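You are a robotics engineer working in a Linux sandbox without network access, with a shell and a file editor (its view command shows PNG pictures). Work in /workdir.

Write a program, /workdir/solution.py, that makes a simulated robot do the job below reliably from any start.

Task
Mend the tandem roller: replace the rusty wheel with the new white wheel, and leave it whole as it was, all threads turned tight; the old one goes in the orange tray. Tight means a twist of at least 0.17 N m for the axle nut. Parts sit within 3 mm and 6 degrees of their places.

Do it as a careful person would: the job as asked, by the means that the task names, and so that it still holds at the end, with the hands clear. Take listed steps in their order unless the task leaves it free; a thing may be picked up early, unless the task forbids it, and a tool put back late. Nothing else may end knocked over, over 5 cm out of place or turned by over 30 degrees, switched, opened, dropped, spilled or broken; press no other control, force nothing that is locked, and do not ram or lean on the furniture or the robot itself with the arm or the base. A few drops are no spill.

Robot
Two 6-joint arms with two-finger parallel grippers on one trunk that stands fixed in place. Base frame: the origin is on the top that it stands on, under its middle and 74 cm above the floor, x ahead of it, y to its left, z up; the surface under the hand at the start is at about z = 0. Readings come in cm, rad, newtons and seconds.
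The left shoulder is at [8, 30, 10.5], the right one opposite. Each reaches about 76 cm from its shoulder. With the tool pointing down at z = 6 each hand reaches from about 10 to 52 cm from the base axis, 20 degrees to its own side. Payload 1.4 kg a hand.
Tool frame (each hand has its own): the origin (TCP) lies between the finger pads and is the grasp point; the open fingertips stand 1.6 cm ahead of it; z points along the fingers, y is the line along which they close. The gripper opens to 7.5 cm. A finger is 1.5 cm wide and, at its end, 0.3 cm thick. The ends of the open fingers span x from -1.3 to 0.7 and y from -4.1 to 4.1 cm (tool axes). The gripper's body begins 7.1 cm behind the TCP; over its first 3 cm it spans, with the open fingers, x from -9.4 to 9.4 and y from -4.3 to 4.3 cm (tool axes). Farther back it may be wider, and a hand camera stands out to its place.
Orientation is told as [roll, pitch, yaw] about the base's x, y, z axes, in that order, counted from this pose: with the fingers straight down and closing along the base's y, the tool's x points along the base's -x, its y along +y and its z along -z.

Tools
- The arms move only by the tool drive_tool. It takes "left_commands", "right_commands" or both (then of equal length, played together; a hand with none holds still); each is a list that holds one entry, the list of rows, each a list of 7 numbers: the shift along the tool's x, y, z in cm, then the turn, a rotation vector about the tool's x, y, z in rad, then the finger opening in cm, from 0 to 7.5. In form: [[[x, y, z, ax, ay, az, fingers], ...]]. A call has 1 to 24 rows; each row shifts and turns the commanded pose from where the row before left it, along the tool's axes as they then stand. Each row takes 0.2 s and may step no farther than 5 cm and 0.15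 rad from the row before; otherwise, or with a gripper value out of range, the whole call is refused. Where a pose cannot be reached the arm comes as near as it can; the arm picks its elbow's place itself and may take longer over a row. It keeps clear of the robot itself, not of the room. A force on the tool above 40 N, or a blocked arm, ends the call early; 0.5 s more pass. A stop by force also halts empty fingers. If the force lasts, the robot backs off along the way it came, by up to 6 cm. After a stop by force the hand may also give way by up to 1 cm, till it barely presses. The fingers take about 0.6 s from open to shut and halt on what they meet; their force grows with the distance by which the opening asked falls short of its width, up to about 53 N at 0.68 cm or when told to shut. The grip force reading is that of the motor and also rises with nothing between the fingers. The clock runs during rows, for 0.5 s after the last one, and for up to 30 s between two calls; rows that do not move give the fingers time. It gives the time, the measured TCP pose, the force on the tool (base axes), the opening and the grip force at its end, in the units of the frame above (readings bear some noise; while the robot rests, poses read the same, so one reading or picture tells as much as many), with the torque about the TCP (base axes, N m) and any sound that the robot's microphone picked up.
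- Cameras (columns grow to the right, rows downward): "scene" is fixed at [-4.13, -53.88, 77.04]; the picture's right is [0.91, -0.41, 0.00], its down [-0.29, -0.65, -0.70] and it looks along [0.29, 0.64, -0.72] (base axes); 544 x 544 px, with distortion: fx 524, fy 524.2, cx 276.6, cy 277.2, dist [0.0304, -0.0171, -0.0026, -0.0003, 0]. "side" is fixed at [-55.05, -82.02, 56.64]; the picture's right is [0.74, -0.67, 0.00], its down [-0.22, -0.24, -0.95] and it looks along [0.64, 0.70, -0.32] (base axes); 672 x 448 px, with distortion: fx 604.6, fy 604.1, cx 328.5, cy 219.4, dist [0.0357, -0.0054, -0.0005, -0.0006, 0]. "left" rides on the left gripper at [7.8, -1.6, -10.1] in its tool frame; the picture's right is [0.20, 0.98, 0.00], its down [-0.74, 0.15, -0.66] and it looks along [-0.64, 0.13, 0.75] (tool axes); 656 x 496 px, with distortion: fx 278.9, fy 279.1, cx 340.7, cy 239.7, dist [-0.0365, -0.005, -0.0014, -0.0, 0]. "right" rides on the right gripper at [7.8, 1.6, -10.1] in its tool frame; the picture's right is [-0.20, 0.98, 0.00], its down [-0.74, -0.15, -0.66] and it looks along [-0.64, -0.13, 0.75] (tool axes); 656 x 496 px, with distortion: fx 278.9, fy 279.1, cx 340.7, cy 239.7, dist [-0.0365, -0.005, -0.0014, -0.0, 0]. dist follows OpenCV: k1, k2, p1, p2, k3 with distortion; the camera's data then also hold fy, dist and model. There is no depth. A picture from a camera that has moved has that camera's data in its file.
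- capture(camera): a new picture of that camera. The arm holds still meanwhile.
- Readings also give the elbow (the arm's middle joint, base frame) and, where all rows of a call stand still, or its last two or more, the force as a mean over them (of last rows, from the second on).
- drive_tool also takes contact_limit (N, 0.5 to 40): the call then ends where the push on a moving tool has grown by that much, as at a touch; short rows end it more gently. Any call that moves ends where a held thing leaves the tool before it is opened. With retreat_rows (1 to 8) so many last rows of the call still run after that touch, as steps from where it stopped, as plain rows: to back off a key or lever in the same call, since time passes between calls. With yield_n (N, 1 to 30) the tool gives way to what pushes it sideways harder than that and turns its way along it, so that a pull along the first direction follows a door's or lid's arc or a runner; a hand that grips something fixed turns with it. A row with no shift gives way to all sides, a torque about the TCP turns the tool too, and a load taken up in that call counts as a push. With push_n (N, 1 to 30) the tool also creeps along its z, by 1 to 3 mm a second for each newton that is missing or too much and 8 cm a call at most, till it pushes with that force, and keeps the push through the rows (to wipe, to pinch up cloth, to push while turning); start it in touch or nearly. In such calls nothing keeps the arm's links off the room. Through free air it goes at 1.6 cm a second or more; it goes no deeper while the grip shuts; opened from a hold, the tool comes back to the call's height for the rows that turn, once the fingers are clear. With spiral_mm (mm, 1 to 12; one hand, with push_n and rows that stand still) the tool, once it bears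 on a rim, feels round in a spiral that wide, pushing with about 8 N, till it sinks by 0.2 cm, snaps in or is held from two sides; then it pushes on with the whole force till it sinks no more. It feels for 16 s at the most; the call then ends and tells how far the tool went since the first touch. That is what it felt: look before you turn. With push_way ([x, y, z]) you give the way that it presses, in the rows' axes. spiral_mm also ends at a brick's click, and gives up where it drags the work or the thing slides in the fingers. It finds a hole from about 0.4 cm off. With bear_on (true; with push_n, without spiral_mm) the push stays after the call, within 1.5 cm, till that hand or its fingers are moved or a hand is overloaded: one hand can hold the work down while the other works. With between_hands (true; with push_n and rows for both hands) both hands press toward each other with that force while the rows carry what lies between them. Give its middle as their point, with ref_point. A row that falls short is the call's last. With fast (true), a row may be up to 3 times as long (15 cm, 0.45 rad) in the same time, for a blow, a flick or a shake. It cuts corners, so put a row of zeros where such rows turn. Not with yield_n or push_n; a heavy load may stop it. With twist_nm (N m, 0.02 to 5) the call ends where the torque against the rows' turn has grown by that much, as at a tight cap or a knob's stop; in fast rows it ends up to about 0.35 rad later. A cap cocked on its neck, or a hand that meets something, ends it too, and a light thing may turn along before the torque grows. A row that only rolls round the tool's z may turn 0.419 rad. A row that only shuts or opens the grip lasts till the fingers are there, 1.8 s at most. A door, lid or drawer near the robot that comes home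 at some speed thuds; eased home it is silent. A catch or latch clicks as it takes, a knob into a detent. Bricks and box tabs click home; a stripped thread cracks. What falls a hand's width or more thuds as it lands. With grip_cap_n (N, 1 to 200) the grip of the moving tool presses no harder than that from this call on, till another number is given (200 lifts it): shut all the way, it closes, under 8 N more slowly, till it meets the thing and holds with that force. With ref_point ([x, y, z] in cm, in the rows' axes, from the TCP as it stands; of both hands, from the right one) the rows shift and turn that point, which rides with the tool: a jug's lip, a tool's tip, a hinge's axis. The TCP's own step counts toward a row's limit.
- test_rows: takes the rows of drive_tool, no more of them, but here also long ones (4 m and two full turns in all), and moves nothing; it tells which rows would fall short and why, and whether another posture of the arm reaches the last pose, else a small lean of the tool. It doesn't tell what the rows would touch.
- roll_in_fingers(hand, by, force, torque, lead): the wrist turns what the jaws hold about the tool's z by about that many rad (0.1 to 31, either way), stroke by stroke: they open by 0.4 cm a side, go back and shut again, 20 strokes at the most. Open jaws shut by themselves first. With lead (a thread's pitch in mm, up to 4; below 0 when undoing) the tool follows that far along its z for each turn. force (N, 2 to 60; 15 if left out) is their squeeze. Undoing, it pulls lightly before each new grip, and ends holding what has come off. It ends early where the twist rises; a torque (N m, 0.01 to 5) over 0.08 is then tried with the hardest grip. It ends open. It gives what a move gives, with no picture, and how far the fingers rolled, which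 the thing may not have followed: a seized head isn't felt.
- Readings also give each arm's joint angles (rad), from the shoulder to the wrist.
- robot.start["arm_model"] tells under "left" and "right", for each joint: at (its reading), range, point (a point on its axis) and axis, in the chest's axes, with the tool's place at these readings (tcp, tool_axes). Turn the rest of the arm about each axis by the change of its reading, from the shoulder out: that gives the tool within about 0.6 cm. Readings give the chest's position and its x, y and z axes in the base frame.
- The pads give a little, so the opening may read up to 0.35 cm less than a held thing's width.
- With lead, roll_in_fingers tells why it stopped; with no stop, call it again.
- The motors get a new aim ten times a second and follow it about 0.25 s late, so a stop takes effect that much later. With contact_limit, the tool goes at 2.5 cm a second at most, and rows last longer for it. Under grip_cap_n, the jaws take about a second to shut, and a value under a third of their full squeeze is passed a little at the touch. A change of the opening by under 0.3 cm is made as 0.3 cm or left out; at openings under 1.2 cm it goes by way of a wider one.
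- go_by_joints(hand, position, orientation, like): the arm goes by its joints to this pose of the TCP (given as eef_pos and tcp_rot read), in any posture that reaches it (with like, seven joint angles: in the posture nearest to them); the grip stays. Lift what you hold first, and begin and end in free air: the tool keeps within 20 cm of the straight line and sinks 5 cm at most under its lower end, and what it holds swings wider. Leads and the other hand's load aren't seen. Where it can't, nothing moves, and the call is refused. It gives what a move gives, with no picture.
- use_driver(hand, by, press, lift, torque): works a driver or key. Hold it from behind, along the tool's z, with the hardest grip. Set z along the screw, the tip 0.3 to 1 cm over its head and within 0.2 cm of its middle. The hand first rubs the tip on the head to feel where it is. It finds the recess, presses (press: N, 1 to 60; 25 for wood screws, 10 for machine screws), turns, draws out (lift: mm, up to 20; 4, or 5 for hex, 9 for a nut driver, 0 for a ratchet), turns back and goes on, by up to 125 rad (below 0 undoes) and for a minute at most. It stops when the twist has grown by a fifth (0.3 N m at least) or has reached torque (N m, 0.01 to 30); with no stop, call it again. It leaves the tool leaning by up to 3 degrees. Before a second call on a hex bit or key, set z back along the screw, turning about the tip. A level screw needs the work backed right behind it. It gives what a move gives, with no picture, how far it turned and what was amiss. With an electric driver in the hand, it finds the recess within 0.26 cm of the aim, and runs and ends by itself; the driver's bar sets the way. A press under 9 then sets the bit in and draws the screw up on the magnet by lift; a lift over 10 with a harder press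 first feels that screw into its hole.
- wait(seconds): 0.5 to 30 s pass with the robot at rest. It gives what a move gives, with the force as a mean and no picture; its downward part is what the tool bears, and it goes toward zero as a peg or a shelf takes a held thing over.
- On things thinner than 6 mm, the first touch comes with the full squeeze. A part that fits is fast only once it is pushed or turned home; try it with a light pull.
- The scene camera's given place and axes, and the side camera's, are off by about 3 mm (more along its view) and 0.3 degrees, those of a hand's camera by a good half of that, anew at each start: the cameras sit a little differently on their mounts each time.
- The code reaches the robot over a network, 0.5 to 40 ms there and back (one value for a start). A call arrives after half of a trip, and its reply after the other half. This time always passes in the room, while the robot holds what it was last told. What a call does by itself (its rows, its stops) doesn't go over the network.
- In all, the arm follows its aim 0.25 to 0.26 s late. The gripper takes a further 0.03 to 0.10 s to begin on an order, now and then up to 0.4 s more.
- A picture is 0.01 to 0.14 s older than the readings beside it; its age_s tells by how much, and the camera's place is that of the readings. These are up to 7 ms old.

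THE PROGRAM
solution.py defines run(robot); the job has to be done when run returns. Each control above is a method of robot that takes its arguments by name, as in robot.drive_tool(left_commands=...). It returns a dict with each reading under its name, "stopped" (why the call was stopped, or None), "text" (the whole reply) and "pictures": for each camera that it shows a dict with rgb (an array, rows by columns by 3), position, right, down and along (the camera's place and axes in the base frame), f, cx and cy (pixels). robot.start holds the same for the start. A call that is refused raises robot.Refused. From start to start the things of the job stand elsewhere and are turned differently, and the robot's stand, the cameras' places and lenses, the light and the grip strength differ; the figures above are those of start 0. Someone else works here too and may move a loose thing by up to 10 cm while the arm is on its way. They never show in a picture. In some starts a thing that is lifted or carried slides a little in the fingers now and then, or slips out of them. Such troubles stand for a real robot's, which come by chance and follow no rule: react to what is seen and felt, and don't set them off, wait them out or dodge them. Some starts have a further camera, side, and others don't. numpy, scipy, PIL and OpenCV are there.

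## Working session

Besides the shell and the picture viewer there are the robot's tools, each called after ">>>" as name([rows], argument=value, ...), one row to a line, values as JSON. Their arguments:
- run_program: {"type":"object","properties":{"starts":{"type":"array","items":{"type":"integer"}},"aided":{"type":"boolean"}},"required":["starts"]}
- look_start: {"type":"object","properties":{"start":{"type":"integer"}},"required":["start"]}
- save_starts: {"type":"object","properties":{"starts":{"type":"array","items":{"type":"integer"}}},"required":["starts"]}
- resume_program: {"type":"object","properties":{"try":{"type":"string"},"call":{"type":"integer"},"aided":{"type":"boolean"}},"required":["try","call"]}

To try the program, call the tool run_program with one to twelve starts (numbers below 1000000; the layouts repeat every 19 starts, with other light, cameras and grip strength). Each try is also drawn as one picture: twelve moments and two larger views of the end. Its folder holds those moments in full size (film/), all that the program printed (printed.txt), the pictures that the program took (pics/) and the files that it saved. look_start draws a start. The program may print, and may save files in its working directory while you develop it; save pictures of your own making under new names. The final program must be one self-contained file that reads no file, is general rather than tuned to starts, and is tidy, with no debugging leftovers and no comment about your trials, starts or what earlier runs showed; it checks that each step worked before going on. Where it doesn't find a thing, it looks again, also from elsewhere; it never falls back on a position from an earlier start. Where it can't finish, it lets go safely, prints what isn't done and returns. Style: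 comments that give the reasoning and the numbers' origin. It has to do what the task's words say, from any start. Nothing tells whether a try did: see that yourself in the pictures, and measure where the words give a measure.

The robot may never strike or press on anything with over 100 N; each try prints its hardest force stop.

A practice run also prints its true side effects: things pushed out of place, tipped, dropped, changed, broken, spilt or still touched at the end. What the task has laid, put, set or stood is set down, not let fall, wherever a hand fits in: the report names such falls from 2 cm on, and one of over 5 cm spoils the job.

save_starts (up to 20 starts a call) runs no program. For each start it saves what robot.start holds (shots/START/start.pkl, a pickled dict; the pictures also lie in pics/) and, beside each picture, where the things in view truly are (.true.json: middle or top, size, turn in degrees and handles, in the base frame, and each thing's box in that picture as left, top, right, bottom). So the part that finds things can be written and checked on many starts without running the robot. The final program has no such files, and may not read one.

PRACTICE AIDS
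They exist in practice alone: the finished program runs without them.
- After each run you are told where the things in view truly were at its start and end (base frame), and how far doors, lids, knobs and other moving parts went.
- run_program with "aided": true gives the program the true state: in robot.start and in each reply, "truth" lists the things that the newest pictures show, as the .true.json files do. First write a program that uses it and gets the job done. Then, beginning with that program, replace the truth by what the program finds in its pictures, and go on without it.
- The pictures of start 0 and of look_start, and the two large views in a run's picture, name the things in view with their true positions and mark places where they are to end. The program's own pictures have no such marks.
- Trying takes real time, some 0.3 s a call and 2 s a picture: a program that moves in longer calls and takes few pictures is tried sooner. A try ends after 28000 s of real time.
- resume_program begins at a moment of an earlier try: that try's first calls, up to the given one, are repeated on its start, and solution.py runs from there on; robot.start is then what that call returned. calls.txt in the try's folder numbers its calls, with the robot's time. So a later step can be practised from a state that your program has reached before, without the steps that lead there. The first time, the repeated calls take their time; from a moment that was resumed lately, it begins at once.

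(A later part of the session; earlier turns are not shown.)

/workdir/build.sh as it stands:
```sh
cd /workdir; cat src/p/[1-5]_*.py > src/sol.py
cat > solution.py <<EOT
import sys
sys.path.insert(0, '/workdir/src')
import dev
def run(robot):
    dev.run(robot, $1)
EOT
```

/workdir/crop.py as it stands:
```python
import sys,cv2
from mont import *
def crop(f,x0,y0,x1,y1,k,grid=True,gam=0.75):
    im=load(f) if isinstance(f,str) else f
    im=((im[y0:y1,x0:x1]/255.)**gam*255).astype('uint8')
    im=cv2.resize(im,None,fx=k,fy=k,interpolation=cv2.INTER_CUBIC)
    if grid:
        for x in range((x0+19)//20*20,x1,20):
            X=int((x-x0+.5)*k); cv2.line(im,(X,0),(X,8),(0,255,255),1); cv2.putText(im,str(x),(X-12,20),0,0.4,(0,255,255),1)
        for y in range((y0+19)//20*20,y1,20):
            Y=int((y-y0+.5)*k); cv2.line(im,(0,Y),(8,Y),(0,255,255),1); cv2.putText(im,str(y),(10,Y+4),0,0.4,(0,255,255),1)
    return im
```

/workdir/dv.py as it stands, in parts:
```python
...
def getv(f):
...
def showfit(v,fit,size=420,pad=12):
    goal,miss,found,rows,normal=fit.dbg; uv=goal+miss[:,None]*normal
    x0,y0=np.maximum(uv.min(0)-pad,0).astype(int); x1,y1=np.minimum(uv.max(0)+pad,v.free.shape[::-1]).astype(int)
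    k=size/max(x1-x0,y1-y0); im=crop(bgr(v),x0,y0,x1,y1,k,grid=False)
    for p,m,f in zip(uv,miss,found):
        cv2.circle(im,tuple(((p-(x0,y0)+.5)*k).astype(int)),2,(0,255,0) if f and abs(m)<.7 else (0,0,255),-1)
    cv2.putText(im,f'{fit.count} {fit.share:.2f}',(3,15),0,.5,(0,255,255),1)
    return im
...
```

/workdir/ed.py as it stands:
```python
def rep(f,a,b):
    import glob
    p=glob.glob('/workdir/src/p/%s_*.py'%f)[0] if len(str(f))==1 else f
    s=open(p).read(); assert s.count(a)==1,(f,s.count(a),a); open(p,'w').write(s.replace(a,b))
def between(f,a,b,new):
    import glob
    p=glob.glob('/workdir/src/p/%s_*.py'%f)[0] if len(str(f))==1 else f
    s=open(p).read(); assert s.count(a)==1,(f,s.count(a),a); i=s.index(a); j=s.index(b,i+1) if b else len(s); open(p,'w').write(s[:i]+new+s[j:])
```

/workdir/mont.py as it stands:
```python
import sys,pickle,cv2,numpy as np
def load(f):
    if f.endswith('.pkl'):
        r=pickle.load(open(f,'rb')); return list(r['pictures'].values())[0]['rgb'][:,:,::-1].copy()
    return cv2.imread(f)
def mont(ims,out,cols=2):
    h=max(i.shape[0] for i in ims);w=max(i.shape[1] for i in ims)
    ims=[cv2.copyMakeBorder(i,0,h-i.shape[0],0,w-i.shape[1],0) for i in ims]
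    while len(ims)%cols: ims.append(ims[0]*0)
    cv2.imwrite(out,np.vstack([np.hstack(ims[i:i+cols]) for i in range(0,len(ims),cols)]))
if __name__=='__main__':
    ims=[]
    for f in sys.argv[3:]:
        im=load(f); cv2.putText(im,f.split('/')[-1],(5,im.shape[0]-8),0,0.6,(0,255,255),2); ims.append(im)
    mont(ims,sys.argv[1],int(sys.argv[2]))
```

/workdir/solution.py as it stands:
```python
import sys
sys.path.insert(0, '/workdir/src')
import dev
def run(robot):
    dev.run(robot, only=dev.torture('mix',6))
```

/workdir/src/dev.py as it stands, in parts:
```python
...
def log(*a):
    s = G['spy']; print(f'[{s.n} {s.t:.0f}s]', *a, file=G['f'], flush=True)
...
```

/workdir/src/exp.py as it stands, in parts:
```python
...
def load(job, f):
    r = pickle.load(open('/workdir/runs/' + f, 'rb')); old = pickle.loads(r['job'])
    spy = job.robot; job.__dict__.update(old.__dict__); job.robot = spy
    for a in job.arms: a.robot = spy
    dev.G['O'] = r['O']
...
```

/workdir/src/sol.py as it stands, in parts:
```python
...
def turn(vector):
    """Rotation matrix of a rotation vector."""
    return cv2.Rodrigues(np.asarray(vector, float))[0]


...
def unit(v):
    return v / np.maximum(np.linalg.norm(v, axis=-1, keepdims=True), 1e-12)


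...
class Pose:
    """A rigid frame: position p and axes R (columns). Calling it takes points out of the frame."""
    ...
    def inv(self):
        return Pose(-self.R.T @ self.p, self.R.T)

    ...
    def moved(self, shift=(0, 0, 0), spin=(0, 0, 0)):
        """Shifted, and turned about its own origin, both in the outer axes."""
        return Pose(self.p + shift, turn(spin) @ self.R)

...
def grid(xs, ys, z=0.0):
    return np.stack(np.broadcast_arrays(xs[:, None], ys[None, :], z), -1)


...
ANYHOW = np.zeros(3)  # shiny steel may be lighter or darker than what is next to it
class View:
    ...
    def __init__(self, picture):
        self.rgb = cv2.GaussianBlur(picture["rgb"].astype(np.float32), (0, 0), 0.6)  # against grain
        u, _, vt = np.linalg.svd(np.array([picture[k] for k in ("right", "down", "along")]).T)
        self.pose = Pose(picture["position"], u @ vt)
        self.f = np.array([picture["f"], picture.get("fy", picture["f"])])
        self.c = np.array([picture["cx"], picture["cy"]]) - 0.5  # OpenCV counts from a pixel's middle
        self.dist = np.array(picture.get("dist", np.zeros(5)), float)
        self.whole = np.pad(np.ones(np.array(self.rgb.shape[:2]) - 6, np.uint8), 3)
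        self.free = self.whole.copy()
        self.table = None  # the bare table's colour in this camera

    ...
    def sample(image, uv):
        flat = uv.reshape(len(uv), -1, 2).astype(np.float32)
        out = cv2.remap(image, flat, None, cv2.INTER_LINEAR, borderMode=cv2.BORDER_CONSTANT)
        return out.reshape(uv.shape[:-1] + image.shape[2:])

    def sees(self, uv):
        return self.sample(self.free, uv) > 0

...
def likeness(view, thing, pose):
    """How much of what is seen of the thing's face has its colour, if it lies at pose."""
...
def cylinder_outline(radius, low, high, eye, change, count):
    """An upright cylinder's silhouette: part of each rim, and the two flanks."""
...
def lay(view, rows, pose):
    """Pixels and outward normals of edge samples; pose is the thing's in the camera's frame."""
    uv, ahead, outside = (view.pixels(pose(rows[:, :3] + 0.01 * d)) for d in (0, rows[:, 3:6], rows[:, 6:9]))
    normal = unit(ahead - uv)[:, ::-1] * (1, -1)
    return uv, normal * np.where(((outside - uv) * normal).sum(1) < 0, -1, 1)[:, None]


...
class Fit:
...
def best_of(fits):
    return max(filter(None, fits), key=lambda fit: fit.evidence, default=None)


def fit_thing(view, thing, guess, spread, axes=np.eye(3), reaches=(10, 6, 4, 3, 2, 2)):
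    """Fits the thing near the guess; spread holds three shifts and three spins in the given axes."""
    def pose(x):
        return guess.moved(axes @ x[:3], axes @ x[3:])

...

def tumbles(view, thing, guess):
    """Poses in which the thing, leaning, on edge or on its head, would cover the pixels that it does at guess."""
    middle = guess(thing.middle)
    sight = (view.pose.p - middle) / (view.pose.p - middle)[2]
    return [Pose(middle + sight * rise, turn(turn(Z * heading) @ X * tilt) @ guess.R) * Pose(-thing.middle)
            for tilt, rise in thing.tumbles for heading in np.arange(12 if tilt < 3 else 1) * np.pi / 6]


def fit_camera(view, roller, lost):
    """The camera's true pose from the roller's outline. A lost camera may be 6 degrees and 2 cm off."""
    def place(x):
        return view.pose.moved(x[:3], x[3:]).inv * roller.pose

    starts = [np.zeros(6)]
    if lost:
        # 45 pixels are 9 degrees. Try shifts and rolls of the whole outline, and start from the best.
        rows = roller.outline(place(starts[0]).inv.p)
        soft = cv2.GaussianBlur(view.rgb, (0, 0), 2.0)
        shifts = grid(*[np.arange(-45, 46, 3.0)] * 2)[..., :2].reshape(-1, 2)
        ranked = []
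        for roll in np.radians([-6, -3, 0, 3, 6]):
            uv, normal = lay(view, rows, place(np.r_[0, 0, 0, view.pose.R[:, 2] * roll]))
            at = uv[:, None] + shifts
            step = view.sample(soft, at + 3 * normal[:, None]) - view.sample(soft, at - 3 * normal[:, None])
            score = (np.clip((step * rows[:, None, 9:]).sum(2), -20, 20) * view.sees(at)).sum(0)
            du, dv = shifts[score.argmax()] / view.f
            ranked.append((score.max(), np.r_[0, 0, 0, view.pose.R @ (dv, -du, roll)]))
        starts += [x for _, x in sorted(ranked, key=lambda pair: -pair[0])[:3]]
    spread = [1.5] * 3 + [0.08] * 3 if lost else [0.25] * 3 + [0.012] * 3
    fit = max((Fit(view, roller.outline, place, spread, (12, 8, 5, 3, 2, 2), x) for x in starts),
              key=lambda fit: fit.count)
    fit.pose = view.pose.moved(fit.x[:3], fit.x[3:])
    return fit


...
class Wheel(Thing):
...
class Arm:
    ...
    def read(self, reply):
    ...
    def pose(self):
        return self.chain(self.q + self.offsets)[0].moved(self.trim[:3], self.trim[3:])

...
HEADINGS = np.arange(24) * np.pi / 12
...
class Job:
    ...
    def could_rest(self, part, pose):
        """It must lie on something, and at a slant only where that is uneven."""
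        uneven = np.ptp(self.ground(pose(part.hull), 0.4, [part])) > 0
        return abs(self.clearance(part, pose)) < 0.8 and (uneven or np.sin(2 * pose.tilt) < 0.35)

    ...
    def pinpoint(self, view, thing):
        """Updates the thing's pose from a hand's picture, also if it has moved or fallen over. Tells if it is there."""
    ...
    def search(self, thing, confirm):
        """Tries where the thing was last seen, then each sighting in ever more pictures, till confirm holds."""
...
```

```bash
cd /workdir && for f in runs/*/log.txt; do awk -v f=$f '/=== STEP/{st=$5} /DROP /{d=NR} /PRINT Trouble/ && (/held thing/ || /not between the fingers/ || /does not sit/) && (NR-d>25 || !d) {t=$0; getline; if ($0 ~ /RECOVER/) print f, "step", st, substr(t,1,90), "|", $4,$5,$6,$7}' $f; done | grep -v "044_start347" | cut -c1-200 | head -70
```

```text
runs/023_start8/log.txt step 6 [148 309s] PRINT Trouble: the new white wheel does not sit in the fingers as it should. | right new white wheel
runs/023_start8/log.txt step 6 [160 320s] PRINT Trouble: the new white wheel does not sit in the fingers as it should. | right new white wheel
runs/023_start9/log.txt step 5 [140 288s] PRINT Trouble: the right hand stopped in row 6 (right hand): the held thing lef | right rusty wheel 
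runs/031_start16/log.txt step 3 [86 237s] PRINT Trouble: the axle nut is not between the fingers. | right axle nut 
runs/034_start201/log.txt step 7 [152 299s] PRINT Trouble: the left hand stopped in row 8 (left hand): the held thing left  | left new white wheel
runs/034_start202/log.txt step 4 [100 244s] PRINT Trouble: the left hand stopped in row 7 (left hand): the held thing left  | left side plate 
runs/034_start202/log.txt step 4 [117 280s] PRINT Trouble: the side plate is not between the fingers. | left side plate 
runs/034_start206/log.txt step 8 [200 383s] PRINT Trouble: the left hand stopped in row 3 (left hand): the held thing left  | left side plate 
runs/035_start213/log.txt step 10 [399 688s] PRINT Trouble: the axle nut is not between the fingers. | right axle nut 
runs/035_start216/log.txt step 2 [83 161s] PRINT Trouble: the axle nut is not between the fingers. | right axle nut 
runs/035_start216/log.txt step 10 [620 985s] PRINT Trouble: the left hand stopped in row 15 (left hand): the held thing left | left axle nut 
runs/036_start226/log.txt step 4 [151 317s] PRINT Trouble: the side plate is not between the fingers. | right side plate 
runs/036_start226/log.txt step 4 [167 348s] PRINT Trouble: the side plate is not between the fingers. | left side plate 
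runs/036_start226/log.txt step 4 [187 377s] PRINT Trouble: the side plate is not between the fingers. | left side plate 
runs/036_start226/log.txt step 4 [202 403s] PRINT Trouble: the side plate is not between the fingers. | left side plate 
runs/036_start226/log.txt step 4 [220 434s] PRINT Trouble: the side plate is not between the fingers. | right side plate 
runs/038_start315/log.txt step 2 [100 156s] PRINT Trouble: the left hand stopped in row 17 (left hand): the held thing left | left axle nut 
runs/038_start315/log.txt step 2 [116 185s] PRINT Trouble: the axle nut is not between the fingers. | left axle nut 
runs/038_start316/log.txt step 9 [252 384s] PRINT Trouble: the left hand stopped in row 5 (left hand): the held thing left  | left axle nut 
runs/038_start316/log.txt step 10 [352 581s] PRINT Trouble: the left hand stopped in row 10 (left hand): the held thing left | left axle nut 
runs/039_start326/log.txt step 2 [252 406s] PRINT Trouble: the axle nut is not between the fingers. | right axle nut 
runs/042_start320/log.txt step 3 [476 791s] PRINT Trouble: the left hand stopped in row 6 (left hand): the held thing left  | left axle nut 
runs/042_start325/log.txt step 3 [152 270s] PRINT Trouble: the axle nut is not between the fingers. | left axle nut 
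runs/042_start328/log.txt step 2 [43 114s] PRINT Trouble: the left hand stopped in row 8 (left hand): the held thing left t | left axle nut 
runs/042_start328/log.txt step 2 [341 548s] PRINT Trouble: the right hand stopped in row 5 (right hand): the held thing lef | right axle nut 
runs/042_start328/log.txt step 2 [527 840s] PRINT Trouble: the left hand stopped in row 4 (left hand): the held thing left  | left axle nut 
runs/043_start331/log.txt step 3 [190 291s] PRINT Trouble: the right hand stopped in row 1 (right hand): the held thing lef | right axle nut 
runs/043_start338/log.txt step 3 [642 946s] PRINT Trouble: the right hand stopped in row 12 (right hand): the held thing le | right axle nut 
runs/043_start340/log.txt step 3 [211 358s] PRINT Trouble: the axle nut does not sit in the fingers as it should. | right axle nut 
runs/044_start346/log.txt step 4 [105 242s] PRINT Trouble: the left hand stopped in row 6 (left hand): the held thing left  | left side plate 
runs/044_start350/log.txt step 5 [416 726s] PRINT Trouble: the new white wheel is not between the fingers. | right new white wheel
runs/044_start350/log.txt step 5 [432 754s] PRINT Trouble: the new white wheel is not between the fingers. | right new white wheel
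runs/044_start350/log.txt step 5 [482 858s] PRINT Trouble: the new white wheel is not between the fingers. | right new white wheel
runs/044_start351/log.txt step 4 [118 277s] PRINT Trouble: the right hand stopped in row 8 (right hand): the held thing lef | right side plate 
runs/044_start354/log.txt step 4 [99 233s] PRINT Trouble: the left hand stopped in row 7 (left hand): the held thing left t | left side plate 
```

```bash
cd /workdir && python - <<'E'
import pickle,glob,numpy as np
for f in sorted(glob.glob('runs/0[34]*/start.pkl')):
    s=pickle.load(open(f,'rb'))
    if abs(s['left_eef_pos'][1]-29.5)>1 or abs(s['left_eef_pos'][0]-39.7)>1: print(f,s['left_eef_pos'],s['left_tcp_rot'],s['time_s'])
E
sed -n '/\[216 /,/\[250 /p' runs/044_start351/log.txt | cut -c1-190 | head -50; grep -B6 -A1 "other arm" runs/044_start345/log.txt runs/044_start354/log.txt runs/042_start335/log.txt -h | cut -c1-170 | head -50
```

```text
runs/030_start12/start.pkl [33.11, 7.47, 7.87] [-0.016, -0.033, -1.053] 341.2
runs/031_start14/start.pkl [30.63, 29.47, 12.1] [-0.01, 0.008, 0.005] 0.0
runs/031_start18/start.pkl [30.61, 29.39, 11.59] [-0.014, 0.002, 0.002] 0.0
runs/032_start14/start.pkl [30.63, 29.47, 12.1] [-0.01, 0.008, 0.005] 0.0
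runs/033_start14/start.pkl [30.63, 29.47, 12.1] [-0.01, 0.008, 0.005] 0.0
runs/034_start202/start.pkl [38.85, 21.95, 12.89] [-0.011, 0.012, -0.005] 0.0
runs/034_start204/start.pkl [30.62, 29.47, 12.07] [-0.011, 0.009, 0.005] 0.0
runs/034_start208/start.pkl [30.65, 29.39, 11.6] [-0.014, 0.004, 0.002] 0.0
runs/035_start215/start.pkl [38.77, 21.95, 12.67] [-0.012, 0.009, -0.009] 0.0
runs/036_start215/start.pkl [38.77, 21.95, 12.67] [-0.012, 0.009, -0.009] 0.0
runs/036_start221/start.pkl [38.81, 21.97, 12.89] [-0.01, 0.014, -0.006] 0.0
runs/036_start223/start.pkl [30.6, 29.47, 12.09] [-0.011, 0.009, 0.005] 0.0
runs/038_start316/start.pkl [38.82, 21.95, 12.87] [-0.011, 0.014, -0.005] 0.0
runs/039_start322/start.pkl [30.65, 29.4, 11.62] [-0.014, 0.002, 0.002] 0.0
runs/039_start329/start.pkl [38.79, 21.95, 12.66] [-0.01, 0.009, -0.009] 0.0
runs/042_start329/start.pkl [38.79, 21.95, 12.66] [-0.01, 0.009, -0.009] 0.0
runs/042_start335/start.pkl [38.84, 21.95, 12.89] [-0.01, 0.012, -0.005] 0.0
runs/043_start335/start.pkl [38.84, 21.95, 12.89] [-0.01, 0.012, -0.005] 0.0
runs/043_start337/start.pkl [30.61, 29.46, 12.09] [-0.01, 0.008, 0.005] 0.0
runs/043_start341/start.pkl [30.61, 29.41, 11.62] [-0.014, 0.004, 0.002] 0.0
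runs/044_start348/start.pkl [38.76, 21.96, 12.65] [-0.01, 0.009, -0.008] 0.0
runs/044_start354/start.pkl [38.84, 21.94, 12.89] [-0.01, 0.012, -0.005] 0.0
[216 457s] DROP new white wheel [-2.11 -3.04  5.73]
[219 461s]    jaws 3.8 [-2.07 -3.01  7.41] yaw 60 tilt 0.2 w 3.77 g 0.0 F [0.1, -0.9, 0.6] T -0.03
[220 461s] LANDED true [-2.9 -0.3  0.9] tilt 90 yaw -107.0
[220 461s] RECOVER left new white wheel
[222 463s]    jaws 6.3 [-2.   -2.99  7.41] yaw 60 tilt 0.2 w 6.29 g 0.1 F [0.3, 0.2, -0.2] T 0.0
[223 464s]    travel [-2.   -2.99 10.15] -> [-1.94 -3.01 10.01] yaw 60 tilt 0.2 w 6.29 g 0.0 F [-0.6, 0.2, -2.7] T 0.0
[223 464s] go right [-4.   -5.25  9.  ] 48 tilt 0
[223 464s] go left [ 7.01 28.81 11.41] 0 tilt 1
[227 474s] look right 113 0.94 corr [-0.08 -0.11  0.01] [ 0.   0.4 -0.2] at [-4.15 -5.31  9.08] yaw 48 tilt 0.3 w 7.49
[227 474s]    NOT1 new white wheel 18 0.2 [-1.86 -2.85  1.44] tilt 0.1 yaw 60.1 0.61 true [-2.9 -0.3  0.9] tilt 90 yaw -107.0
[227 474s]    NOT5 new white wheel 18 0.2 [-1.86 -2.85  1.44] tilt 0.1 yaw 60.1 0.61 true [-2.9 -0.3  0.9] tilt 90 yaw -107.0
[227 474s]    seen180 new white wheel 29 0.66 [-2.47 -0.94  3.68] tilt 93.1 yaw -21.7 0.88 true [-2.9 -0.3  0.9] tilt 90 yaw -107.0
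[227 474s] go right [-1.89 -1.36  5.72] 75 tilt 0
[228 478s]    travel [-4.15 -5.31  9.47] -> [-4.18 -5.35  9.36] yaw 48 tilt 0.5 w 6.29 g 0.1 F [-3.3, -3.3, -2.7] T -0.03
[230 480s] look right 137 0.99 corr [ 0.06 -0.1   0.01] [-0.1  0.3 -0. ] at [-1.69 -1.56 10.75] yaw 75 tilt 0.2 w 6.29
[230 480s]    seen1 new white wheel 26 0.63 [-0.88 -2.08  3.91] tilt 91.7 yaw 162.1 0.61 true [-2.9 -0.3  0.9] tilt 90 yaw -107.0
[230 480s]    NOT5 new white wheel 24 0.27 [-1.03 -0.8   1.42] tilt 0.3 yaw -0.0 0.92 true [-2.9 -0.3  0.9] tilt 90 yaw -107.0
[230 480s]    seen180 new white wheel 31 0.78 [ 0.2  -6.91  3.68] tilt 89.7 yaw 0.3 0.91 true [-2.9 -0.3  0.9] tilt 90 yaw -107.0
[230 480s] go right [-1.63 -1.81  5.65] 75 tilt 0
[232 484s] look right 135 0.98 corr [-0.16  0.11 -0.07] [-0.1  0.3  0.3] at [-1.77 -1.76 10.3 ] yaw 75 tilt 0.8 w 6.29
[232 484s]    seen1 new white wheel 27 0.64 [-2.41 -1.62  3.85] tilt 88.5 yaw -18.0 0.65 true [-2.9 -0.3  0.9] tilt 90 yaw -107.0
[232 484s]    NOT3 new white wheel 16 0.18 [-1.73 -1.73  3.  ] tilt 0.3 yaw -17.9 0.89 true [-2.9 -0.3  0.9] tilt 90 yaw -107.0
[232 484s]    NOT108 new white wheel 26 0.63 [-2.57 -1.91  5.54] tilt 88.8 yaw -19.4 0.73 true [-2.9 -0.3  0.9] tilt 90 yaw -107.0
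[232 484s] go right [-1.65 -1.87  5.66] 75 tilt 0
[233 487s]    travel [-1.77 -1.76 10.63] -> [-1.73 -1.74 10.58] yaw 75 tilt 0.5 w 6.29 g 0.1 F [-0.9, -0.7, -1.9] T -0.02
[235 488s] look right 136 0.99 corr [-0.02  0.06  0.02] [-0.  -0.   0.1] at [-1.72 -1.76 10.47] yaw 75 tilt 0.6 w 6.29
[235 488s]    NOT1 new white wheel 24 0.59 [-2.48 -1.82  3.76] tilt 88.8 yaw -18.6 0.58 true [-2.9 -0.3  0.9] tilt 90 yaw -107.0
[235 488s]    NOT4 new white wheel 15 0.17 [-1.76 -1.72  2.95] tilt 0.2 yaw -18.0 0.9 true [-2.9 -0.3  0.9] tilt 90 yaw -107.0
[235 488s]    NOT144 new white wheel 23 0.57 [-2.58 -2.    5.41] tilt 88.7 yaw -18.8 0.72 true [-2.9 -0.3  0.9] tilt 90 yaw -107.0
[236 488s] overview scene
[236 488s] go left [ 1.71 11.88  9.  ] -32 tilt 0
[236 488s] go right [  7.03 -30.16  12.18] 0 tilt 1
[240 498s] look left 153 0.99 corr [-0.09  0.03  0.01] [-0.   0.3 -0.1] at [ 1.64 11.67  9.17] yaw -32 tilt 0.2 w 7.49
[240 498s]    NOT1 new white wheel 15 0.17 [11.56  5.74 -0.03] tilt 0.2 yaw -0.0 0.91 true [0.  3.6 1.6] tilt 0 yaw -90.0
[240 498s]    NOT5 new white wheel 27 0.31 [-1.23 -0.72  3.35] tilt 0.4 yaw -0.0 1.0 true [-2.9 -0.3  0.9] tilt 90 yaw -107.0
[240 498s]    NOT180 new white wheel 32 0.76 [9.87 6.7  1.22] tilt 42.7 yaw -4.8 0.98 true [0.  3.6 1.6] tilt 0 yaw -90.0
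[240 498s] go left [ 1.71 11.88  9.  ] 3 tilt 0
[242 503s] look left 115 0.98 corr [-0.03 -0.14 -0.05] [ 0.   0.3 -0.3] at [ 1.62 11.62  8.81] yaw 2 tilt 0.7 w 7.49
[242 503s]    NOT1 new white wheel 6 0.35 [11.49  5.62 -0.01] tilt 0.1 yaw -0.0 0.95 true [0.  3.6 1.6] tilt 0 yaw -90.0
[242 503s]    NOT5 new white wheel 22 0.25 [-0.31 -2.77  1.33] tilt 0.5 yaw -0.0 1.0 true [-2.9 -0.3  0.9] tilt 90 yaw -107.0
[242 503s]    NOT180 new white wheel 26 0.65 [-0.01  8.57  3.68] tilt 86.5 yaw -1.3 0.85 true [0.  3.6 1.6] tilt 0 yaw -90.0
[242 503s] go left [-18.33   4.07   9.  ] -72 tilt 0
[244 509s] look left 88 0.9 corr [0.   0.15 0.02] [ 0.1 -0.4  0.5] at [-18.16   4.16   9.07] yaw -71 tilt 0.4 w 7.49
[244 509s]    NOT1 new white wheel 13 0.15 [-19.25   0.61  -0.11] tilt 0.5 yaw 0.0 0.95 true [-2.9 -0.3  0.9] tilt 90 yaw -107.0
[244 509s]    NOT5 new white wheel 13 0.15 [-19.25   0.61  -0.11] tilt 0.5 yaw 0.0 0.95 true [-2.9 -0.3  0.9] tilt 90 yaw -107.0
[244 509s]    NOT180 new white wheel 31 0.35 [-19.08   7.12   2.95] tilt 39.8 yaw 9.6 0.87 true [-2.9 -0.3  0.9] tilt 90 yaw -107.0
[244 509s] go left [-18.33   4.07   9.  ] -37 tilt 0
[246 514s] look left 59 0.94 corr [-0.03 -0.05 -0.02] [ 0.2 -0.  -0.4] at [-18.19   3.97   8.96] yaw -38 tilt 0.1 w 7.49
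[246 514s]    NOT1 new white wheel 16 0.19 [-19.48   0.75   0.07] tilt 0.1 yaw -0.0 0.87 true [-2.9 -0.3  0.9] tilt 90 yaw -107.0
[246 514s]    NOT5 new white wheel 16 0.19 [-19.48   0.75   0.07] tilt 0.1 yaw -0.0 0.87 true [-2.9 -0.3  0.9] tilt 90 yaw -107.0
[406 776s]    seen1 side plate 115 1.0 [-15.85 -13.34  -0.02] tilt 0.6 yaw -1.9 1.0 true [-15.8 -13.3   0. ] tilt 0 yaw -90.0
[406 776s]    seen49 side plate 115 1.0 [-15.85 -13.34  -0.02] tilt 0.6 yaw -1.9 1.0 true [-15.8 -13.3   0. ] tilt 0 yaw -90.0
[407 776s] PRINT CLEARED 4 49 s [-15.85 -13.34  -0.02] true [-15.8 -13.3   0. ] tilt 0 yaw -90.0
[407 776s] go left [-13.24 -13.33   2.08] -92 tilt 0
[407 776s] go right [  8.08 -30.45  12.7 ] 0 tilt 1
[408 779s]    travel [-13.42 -13.32   5.5 ] -> [-13.36 -13.25   5.78] yaw 88 tilt 0.3 w 2.21 g 0.1 F [-0.4, -0.2, -2.3] T -0.02
[412 790s] !! ['left hand out of reach, approached as far as the arm can: row 2 (row 2: the arm would meet the other arm; shor']
[412 790s] PRINT Trouble: a move of the left hand fell short.
--
[106 244s]    seen77 side plate 137 0.91 [-7.49 -5.07  0.04] tilt 0.2 yaw -0.2 0.99 true [-7.5 -5.1  0. ] tilt 0 yaw -91.0
[106 244s] PRINT drag [-6.79 -5.08  0.04] [0. 0. 1.]
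[106 244s] go right [-5.8  -9.25 10.  ] 58 tilt 0
[106 244s] go left [ 7.09 10.36 12.89] 0 tilt 1
[110 255s] look right 80 0.78 corr [-0.27 -0.48 -0.36] [-2.9  1.7  1.1] at [-6.18 -9.69  9.73] yaw 59 tilt 3.4 w 7.5
[110 255s] go right [-6.79 -5.08  2.24] 60 tilt 0
[111 257s] !! ['right hand out of reach, approached as far as the arm can: row 5 (row 5: the arm would meet the other arm; sho']
[112 258s] PRINT Trouble: a move of the right hand fell short.
--
[173 314s] look right 114 0.98 corr [ 0.05 -0.02 -0.16] [-0.   0.2  0.4] at [-3.98 -3.34  6.71] yaw 151 tilt 26.3 w 3.81
[173 314s]    NOT1 axle nut 25 0.5 [-3.49 -2.65  1.61] tilt 14.1 yaw 1.1 0.68 true [-3.1 -3.   0.8] tilt 70 yaw 127.0
[173 314s]    NOT3 axle nut 23 0.46 [-3.54 -2.89  1.59] tilt 0.2 yaw 3.5 0.69 true [-3.1 -3.   0.8] tilt 70 yaw 127.0
[173 314s]    seen75 axle nut 26 0.79 [-2.46 -3.59  2.65] tilt 77.7 yaw -17.0 1.0 true [-3.1 -3.   0.8] tilt 70 yaw 127.0
[173 314s] go right [-3.22 -3.25  4.73] 0 tilt 0
[174 317s]    travel [-3.98 -3.34  8.52] -> [-3.89 -3.24  8.57] yaw 151 tilt 26.5 w 3.81 g 0.0 F [0.6, -0.3, -2.0] T -0.02
[175 321s] !! ['right hand out of reach, approached as far as the arm can: row 18 (row 18: the arm would meet the other arm; s']
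[176 322s] PRINT Trouble: a move of the right hand fell short.
```

```bash
cd /workdir && cat > tmp/edge6.py <<'E'
import sys; sys.path.insert(0,'/workdir')
from dv import *
ims=[]
for f in ['0227_right','0230_right','0232_right','0235_right','0240_left','0242_left']:
    v=getv(f'runs/044_start351/v{f}.pkl'); w=Wheel('white'); m=v.O((-2.9,-0.3,3.6))
    poses=[Pose(m+s,turn(turn(Z*h)@X*np.pi/2))*Pose(-w.middle) for h in np.radians([73,253,63,83]) for s in [(0,0,0),(.25,0,0),(-.25,0,0),(0,.25,0),(0,-.25,0)]]
    fits=[fit_thing(v,w,g,(.3, .3, 0.2, 0.1, 0.1, 0.1),reaches=(4,3,2,2)) for g in poses]
    b=best_of(fits); print(f,b.count,b.share,v.O.inv(b.pose(w.middle)),b.pose.R[:,2], likeness(v,w,b.pose))
    ims.append(showfit(v,b,size=420,pad=25))
mont(ims,'tmp/a.png',3)
E
python tmp/edge6.py
```

```text
0227_right 40 0.9302325581395349 [-2.87 -0.2   3.53] [ 0.95 -0.3   0.  ] 1.0
0230_right 42 1.0 [-3.01 -0.3   3.57] [ 0.96 -0.28 -0.05] 1.0
0232_right 42 1.0 [-3.02 -0.3   3.54] [ 0.96 -0.27 -0.05] 1.0
0235_right 42 1.0 [-2.83 -0.33  3.56] [-0.95  0.31 -0.03] 0.9923076923076923
0240_left 65 0.9154929577464789 [-2.87 -0.39  3.48] [-0.95  0.3  -0.  ] 0.4230769230769231
0242_left 44 0.88 [-2.86 -0.36  3.5 ] [-0.96  0.29  0.  ] 0.6036036036036037
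```

View /workdir/tmp/a.png

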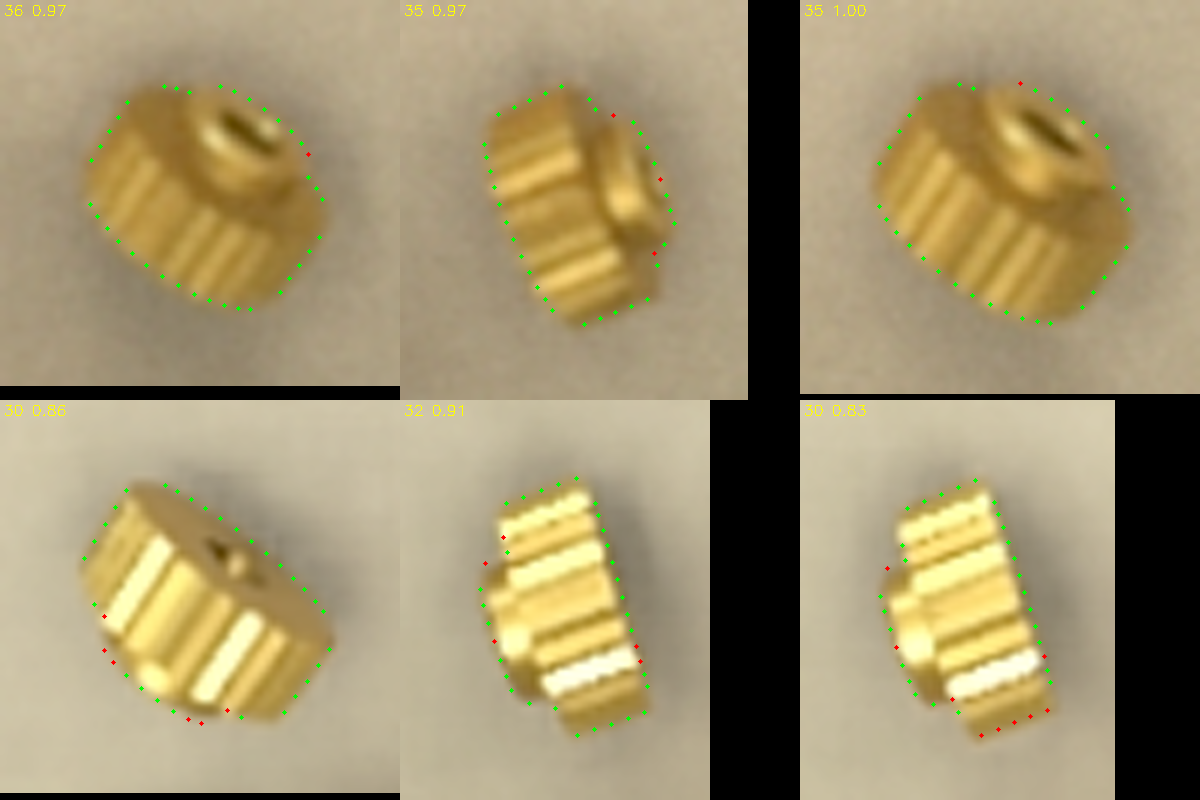

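```bash
cd /workdir && sh build.sh "" && cat > tmp/w3.py <<'E'
import sys,re,glob,time; sys.path.insert(0,'/workdir')
from dv import *
cases=[]
for d in sorted(glob.glob('runs/04[4]_start*')+glob.glob('runs/03[456]_start*')):
    try: L=open(d+'/log.txt').read().split('\n')
    except: continue
    for i,l in enumerate(L[:-1]):
        m=re.match(r'\[(\d+) \d+s\] look (\w+)',l)
        n=re.search(r'(seen|NOT)1 (new white wheel|rusty wheel|side plate) \d+ \S+ \[(.*?)\].*true \[(.*?)\] tilt (\d+)',L[i+1])
        if m and n and 10<int(n[5])<170:
            g,t=(np.array(n[k].split(),float) for k in (3,4))
            if np.hypot(*(g-t)[:2])<5: cases.append((f'{d}/v{int(m[1]):04d}_{m[2]}.pkl',g,t,int(n[5]),n[2]))
from collections import Counter
print(len(cases),Counter((c[0][5:17],c[4]) for c in cases)); pickle.dump(cases,open('tmp/w_cases.pkl','wb'))
E
python tmp/w3.py; cat > tmp/w4.py <<'E'
import sys,re,glob,time; sys.path.insert(0,'/workdir')
from dv import *
import sol
from multiprocessing import Pool
cases=pickle.load(open('tmp/w_cases.pkl','rb'))
V=sys.argv[1]
def one(c):
    f,g,t,tilt,name=c
    v=getv(f); job=v.job
    for a in job.arms: a.__dict__.setdefault('mishaps',[])
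    part={'new white wheel':job.spare,'rusty wheel':job.rusty,'side plate':job.plate}[name]
    t0=time.process_time(); ok=job.pinpoint(v,part); dt=time.process_time()-t0
    if not ok: return name,'miss',dt,f
    tl=np.degrees(part.pose.tilt); e=np.hypot(*(v.O.inv(part.pose(part.middle))-t-(.7*(name=='side plate'),0,0))[:2])
    return name,('good' if abs(tl-min(tilt,180-tilt))<12 and e<0.8 else 'wrong'),dt,f,round(tl),tilt,round(e,2)
if 'E' in V:
    old=Wheel.outline
    def outline(self,eye):
        rows=old(self,eye)
        if abs(unit(eye)[2])<0.5: rows=np.vstack([rows]+[cylinder_outline(2.39,z,z+0.35,eye,ANYHOW,0) for z in (0,1.25)])
        return rows
    Wheel.outline=outline
if 'H' in V:
  def recognise(self, view, thing, guesses, fallen=False):
        reaches = (30, 20, 12, 8, 4, 3, 2) if thing is self.tray else (10, 6, 4, 3, 2, 2)
        spread = (1.0, 1.0, 0.5, 0.25, 0.25, 0.25) if fallen else (1.0, 1.0, 0.3, 0.03, 0.03, 0.1)
        fits = [fit_thing(view, thing, guess, spread, reaches=reaches) for guess in guesses]
        if fallen:
            fits += [fit_thing(view, thing, fit.pose.moved(thing.solids[0].radius * 0.3 * turn(Z * yaw) @ X), spread, reaches=reaches) for fit in sorted(fits,key=lambda f:-f.evidence)[:6] for yaw in HEADINGS[::4]]
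        return best_of(fit for fit in fits if fit.share > 0.6 and fit.count >= 22
                       and likeness(view, thing, fit.pose) > (0.15 if fallen else 0.4)
                       and (not fallen or self.could_rest(thing, fit.pose)))
  sol.Job.recognise=recognise
if __name__=='__main__':
    cv2.setNumThreads(1)
    with Pool(2) as p: R=p.map(one,[c for c in cases if 'wheel' in c[4] or 'P' in V],2)
    from collections import Counter
    print(V,sorted(Counter(r[:2] for r in R).items()),np.mean([r[2] for r in R]))
    if len(sys.argv)>2:
        for r in R:
            if r[1]!='good': print(r[1],r[3:])
E
export OMP_NUM_THREADS=1 OPENBLAS_NUM_THREADS=1; for v in 0 E H EH; do python tmp/w4.py $v; done
```

```text
185 Counter({('044_start350', 'new white wheel'): 36, ('036_start226', 'side plate'): 18, ('044_start352', 'new white wheel'): 17, ('044_start351', 'new white wheel'): 15, ('044_start354', 'new white wheel'): 10, ('044_start355', 'new white wheel'): 10, ('044_start344', 'new white wheel'): 9, ('034_start202', 'side plate'): 8, ('044_start345', 'side plate'): 8, ('044_start349', 'side plate'): 8, ('036_start222', 'side plate'): 6, ('035_start214', 'side plate'): 5, ('044_start347', 'side plate'): 5, ('044_start351', 'side plate'): 5, ('035_start216', 'rusty wheel'): 4, ('035_start216', 'side plate'): 4, ('036_start223', 'side plate'): 4, ('044_start353', 'side plate'): 3, ('035_start212', 'rusty wheel'): 2, ('035_start214', 'rusty wheel'): 2, ('035_start217', 'rusty wheel'): 2, ('035_start217', 'side plate'): 2, ('036_start221', 'side plate'): 2})
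0 [(('new white wheel', 'good'), 55), (('new white wheel', 'miss'), 37), (('new white wheel', 'wrong'), 5), (('rusty wheel', 'good'), 10)] 1.36651870217757
E [(('new white wheel', 'good'), 56), (('new white wheel', 'miss'), 38), (('new white wheel', 'wrong'), 3), (('rusty wheel', 'good'), 10)] 1.5159433962429905
H [(('new white wheel', 'good'), 59), (('new white wheel', 'miss'), 24), (('new white wheel', 'wrong'), 14), (('rusty wheel', 'good'), 10)] 1.668085220429907
EH [(('new white wheel', 'good'), 59), (('new white wheel', 'miss'), 29), (('new white wheel', 'wrong'), 9), (('rusty wheel', 'good'), 10)] 1.8446668266448591
```

```bash
cd /workdir && export OMP_NUM_THREADS=1 OPENBLAS_NUM_THREADS=1; python tmp/w4.py E v | cut -c1-100; f=runs/044_start350/log.txt; grep -E "DROP|LANDED|PRINT|!!" $f | cut -c1-150 | head -50
```

```text
E [(('new white wheel', 'good'), 56), (('new white wheel', 'miss'), 38), (('new white wheel', 'wrong
miss ('runs/044_start344/v0205_right.pkl',)
miss ('runs/044_start350/v0223_right.pkl',)
miss ('runs/044_start350/v0225_right.pkl',)
miss ('runs/044_start350/v0247_right.pkl',)
miss ('runs/044_start350/v0249_right.pkl',)
miss ('runs/044_start350/v0251_right.pkl',)
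miss ('runs/044_start350/v0253_right.pkl',)
miss ('runs/044_start350/v0260_right.pkl',)
miss ('runs/044_start350/v0262_right.pkl',)
miss ('runs/044_start350/v0398_left.pkl',)
miss ('runs/044_start350/v0581_right.pkl',)
miss ('runs/044_start350/v0583_right.pkl',)
miss ('runs/044_start350/v0592_left.pkl',)
miss ('runs/044_start350/v0605_right.pkl',)
miss ('runs/044_start350/v0607_right.pkl',)
miss ('runs/044_start350/v0616_right.pkl',)
miss ('runs/044_start350/v0638_right.pkl',)
miss ('runs/044_start350/v0640_right.pkl',)
miss ('runs/044_start350/v0689_right.pkl',)
miss ('runs/044_start350/v0691_right.pkl',)
miss ('runs/044_start350/v0726_left.pkl',)
miss ('runs/044_start351/v0227_right.pkl',)
wrong ('runs/044_start351/v0230_right.pkl', 88, 90, np.float64(1.92))
wrong ('runs/044_start351/v0232_right.pkl', 88, 90, np.float64(1.96))
miss ('runs/044_start351/v0235_right.pkl',)
miss ('runs/044_start351/v0255_left.pkl',)
miss ('runs/044_start351/v0257_left.pkl',)
miss ('runs/044_start351/v0261_right.pkl',)
miss ('runs/044_start351/v0263_right.pkl',)
miss ('runs/044_start351/v0289_left.pkl',)
wrong ('runs/044_start351/v0291_left.pkl', 42, 90, np.float64(21.11))
miss ('runs/044_start351/v0347_right.pkl',)
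miss ('runs/044_start351/v0364_left.pkl',)
miss ('runs/044_start351/v0366_left.pkl',)
miss ('runs/044_start351/v0385_left.pkl',)
miss ('runs/044_start351/v0387_left.pkl',)
miss ('runs/044_start352/v0251_left.pkl',)
miss ('runs/044_start354/v0269_left.pkl',)
miss ('runs/044_start354/v0271_left.pkl',)
miss ('runs/044_start355/v0213_right.pkl',)
miss ('runs/044_start355/v0215_right.pkl',)
[170 330s] DROP new white wheel [-1.55 -0.54  5.63]
[174 334s] LANDED true [-2.8 -0.8  1.1] tilt 6 yaw 129.0
[205 381s] PRINT CLEARED 0 68 s [-10.12  12.23  -0.  ] true [-10.1  12.2   0. ] tilt 0 yaw 160.0
[212 392s] DROP new white wheel [-1.92 -6.69  4.89]
[216 395s] LANDED true [-2.6 -5.2  0.1] tilt 79 yaw -87.0
[278 531s] PRINT roll_over [-3.09 -5.18  3.61] [-0.99  0.13  0.01]
[309 570s] PRINT CLEARED 1 188 s [-8.41 19.73 -0.08] true [-8.4 19.7  0. ] tilt 0 yaw 32.0
[317 579s] DROP new white wheel [-1.25 -2.9   5.79]
[321 583s] LANDED true [-4.   2.8  0.1] tilt 93 yaw -69.0
[333 605s] PRINT roll_over [-3.99  2.77  3.63] [0.95 0.31 0.06]
[363 641s] PRINT CLEARED 2 72 s [-7.1  19.71  0.09] 
[370 651s] DROP new white wheel [-2.9  -1.58  5.66]
[374 655s] LANDED true [0.  3.6 1.6] tilt 0 yaw -91.0
[382 668s] PRINT CLEARED 3 26 s [-11.24  -1.3   -0.02] true [-11.2  -1.3   0. ] tilt 0 yaw 134.0
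[389 676s] DROP new white wheel [-4.65 -0.79  4.19]
[393 679s] LANDED true [-7.9 -4.9 -0.5] tilt 90 yaw 75.0
[412 719s] PRINT roll_over [-1.97 -7.06  5.11] [ 0.94 -0.01  0.34]
[416 726s] PRINT Trouble: the new white wheel is not between the fingers.
[428 747s] PRINT roll_over [-2.   -7.71  5.28] [0.94 0.   0.34]
[432 754s] PRINT Trouble: the new white wheel is not between the fingers.
[477 849s] PRINT roll_over [-1.56 -3.2   4.03] [0.94 0.01 0.35]
[482 858s] PRINT Trouble: the new white wheel is not between the fingers.
[528 931s] PRINT roll_over [-7.92 -4.89  2.4 ] [ 0.97 -0.26  0.  ]
[563 985s] PRINT CLEARED 4 318 s [ -8.77 -34.33  -0.01] 
[572 998s] DROP new white wheel [-1.43 -4.95  5.69]
[576 1002s] LANDED true [-2.6 -1.7  0.6] tilt 90 yaw 71.0
[682 1218s] PRINT Trouble: the new white wheel is not to be found.
[795 1433s] PRINT CLEARED 5 448 s [-9.97 12.43  0.07] true [-9.9 12.4  0. ] tilt 180 yaw -29.0
[797 1437s] PRINT done wheel ++++++
```

```bash
cd /workdir && cp -r src/p tmp/p_044 && python - <<'E'
from ed import *
between(2,"def tumbles(view, thing, guess):","def fit_camera",'''def best_shift(view, rows, pose, reach):
    """Slides an outline up to reach pixels over the picture. Gives the best score, and that shift as slopes."""
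    uv, normal = lay(view, rows, pose)
    shifts = grid(*[np.linspace(-reach, reach, 31)] * 2)[..., :2].reshape(-1, 2)
    at, change = uv[:, None] + shifts, rows[:, None, 9:]
    step = view.sample(view.soft, at + 3 * normal[:, None]) - view.sample(view.soft, at - 3 * normal[:, None])
    slope = np.where(change.any(2), (step * change).sum(2), np.abs(step).mean(2))
    score = (np.clip(slope, -20, 20) * view.sees(at)).sum(0)  # each sample has one vote, however sharp its edge
    return score.max(), shifts[score.argmax()] / view.f


def tumbles(view, thing, guess):
    """Poses in which the thing may lean, stand on edge or lie on its head: at guess, and where that fits best nearby."""
    middle, eye = guess(thing.middle), view.pose.p
    sight = view.pose.inv(middle)
    for tilt, rise in thing.tumbles:
        for heading in np.arange(12 if tilt < 3 else 1) * np.pi / 6:
            def seen_at(shift):
                ray = view.pose.R @ (sight / sight[2] + (*shift, 0))
                return Pose(eye + ray * (middle[2] + rise - eye[2]) / ray[2],
                            turn(turn(Z * heading) @ X * tilt) @ guess.R) * Pose(-thing.middle)

            pose = seen_at((0, 0))
            yield pose
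            yield seen_at(best_shift(view, thing.outline(pose.inv(eye)), view.pose.inv * pose, REACH)[1])

REACH = 45

''')
between(2,"        soft = cv2.GaussianBlur(view.rgb","        starts += [x",'''        ranked = []
        for roll in np.radians([-6, -3, 0, 3, 6]):
            score, (du, dv) = best_shift(view, rows, place(np.r_[0, 0, 0, view.pose.R[:, 2] * roll]), 45)
            ranked.append((score, np.r_[0, 0, 0, view.pose.R @ (dv, -du, roll)]))
''')
rep(2,"  # against grain\n","  # against grain\n        self.soft = cv2.GaussianBlur(self.rgb, (0, 0), 2.0)\n")
E
sh build.sh ""; export OMP_NUM_THREADS=1 OPENBLAS_NUM_THREADS=1; for v in 0 E; do python tmp/w4.py $v; done
```

```text
0 [(('new white wheel', 'good'), 71), (('new white wheel', 'miss'), 13), (('new white wheel', 'wrong'), 13), (('rusty wheel', 'good'), 10)] 3.3547219742616834
E [(('new white wheel', 'good'), 72), (('new white wheel', 'miss'), 15), (('new white wheel', 'wrong'), 10), (('rusty wheel', 'good'), 10)] 3.765857226878505
```

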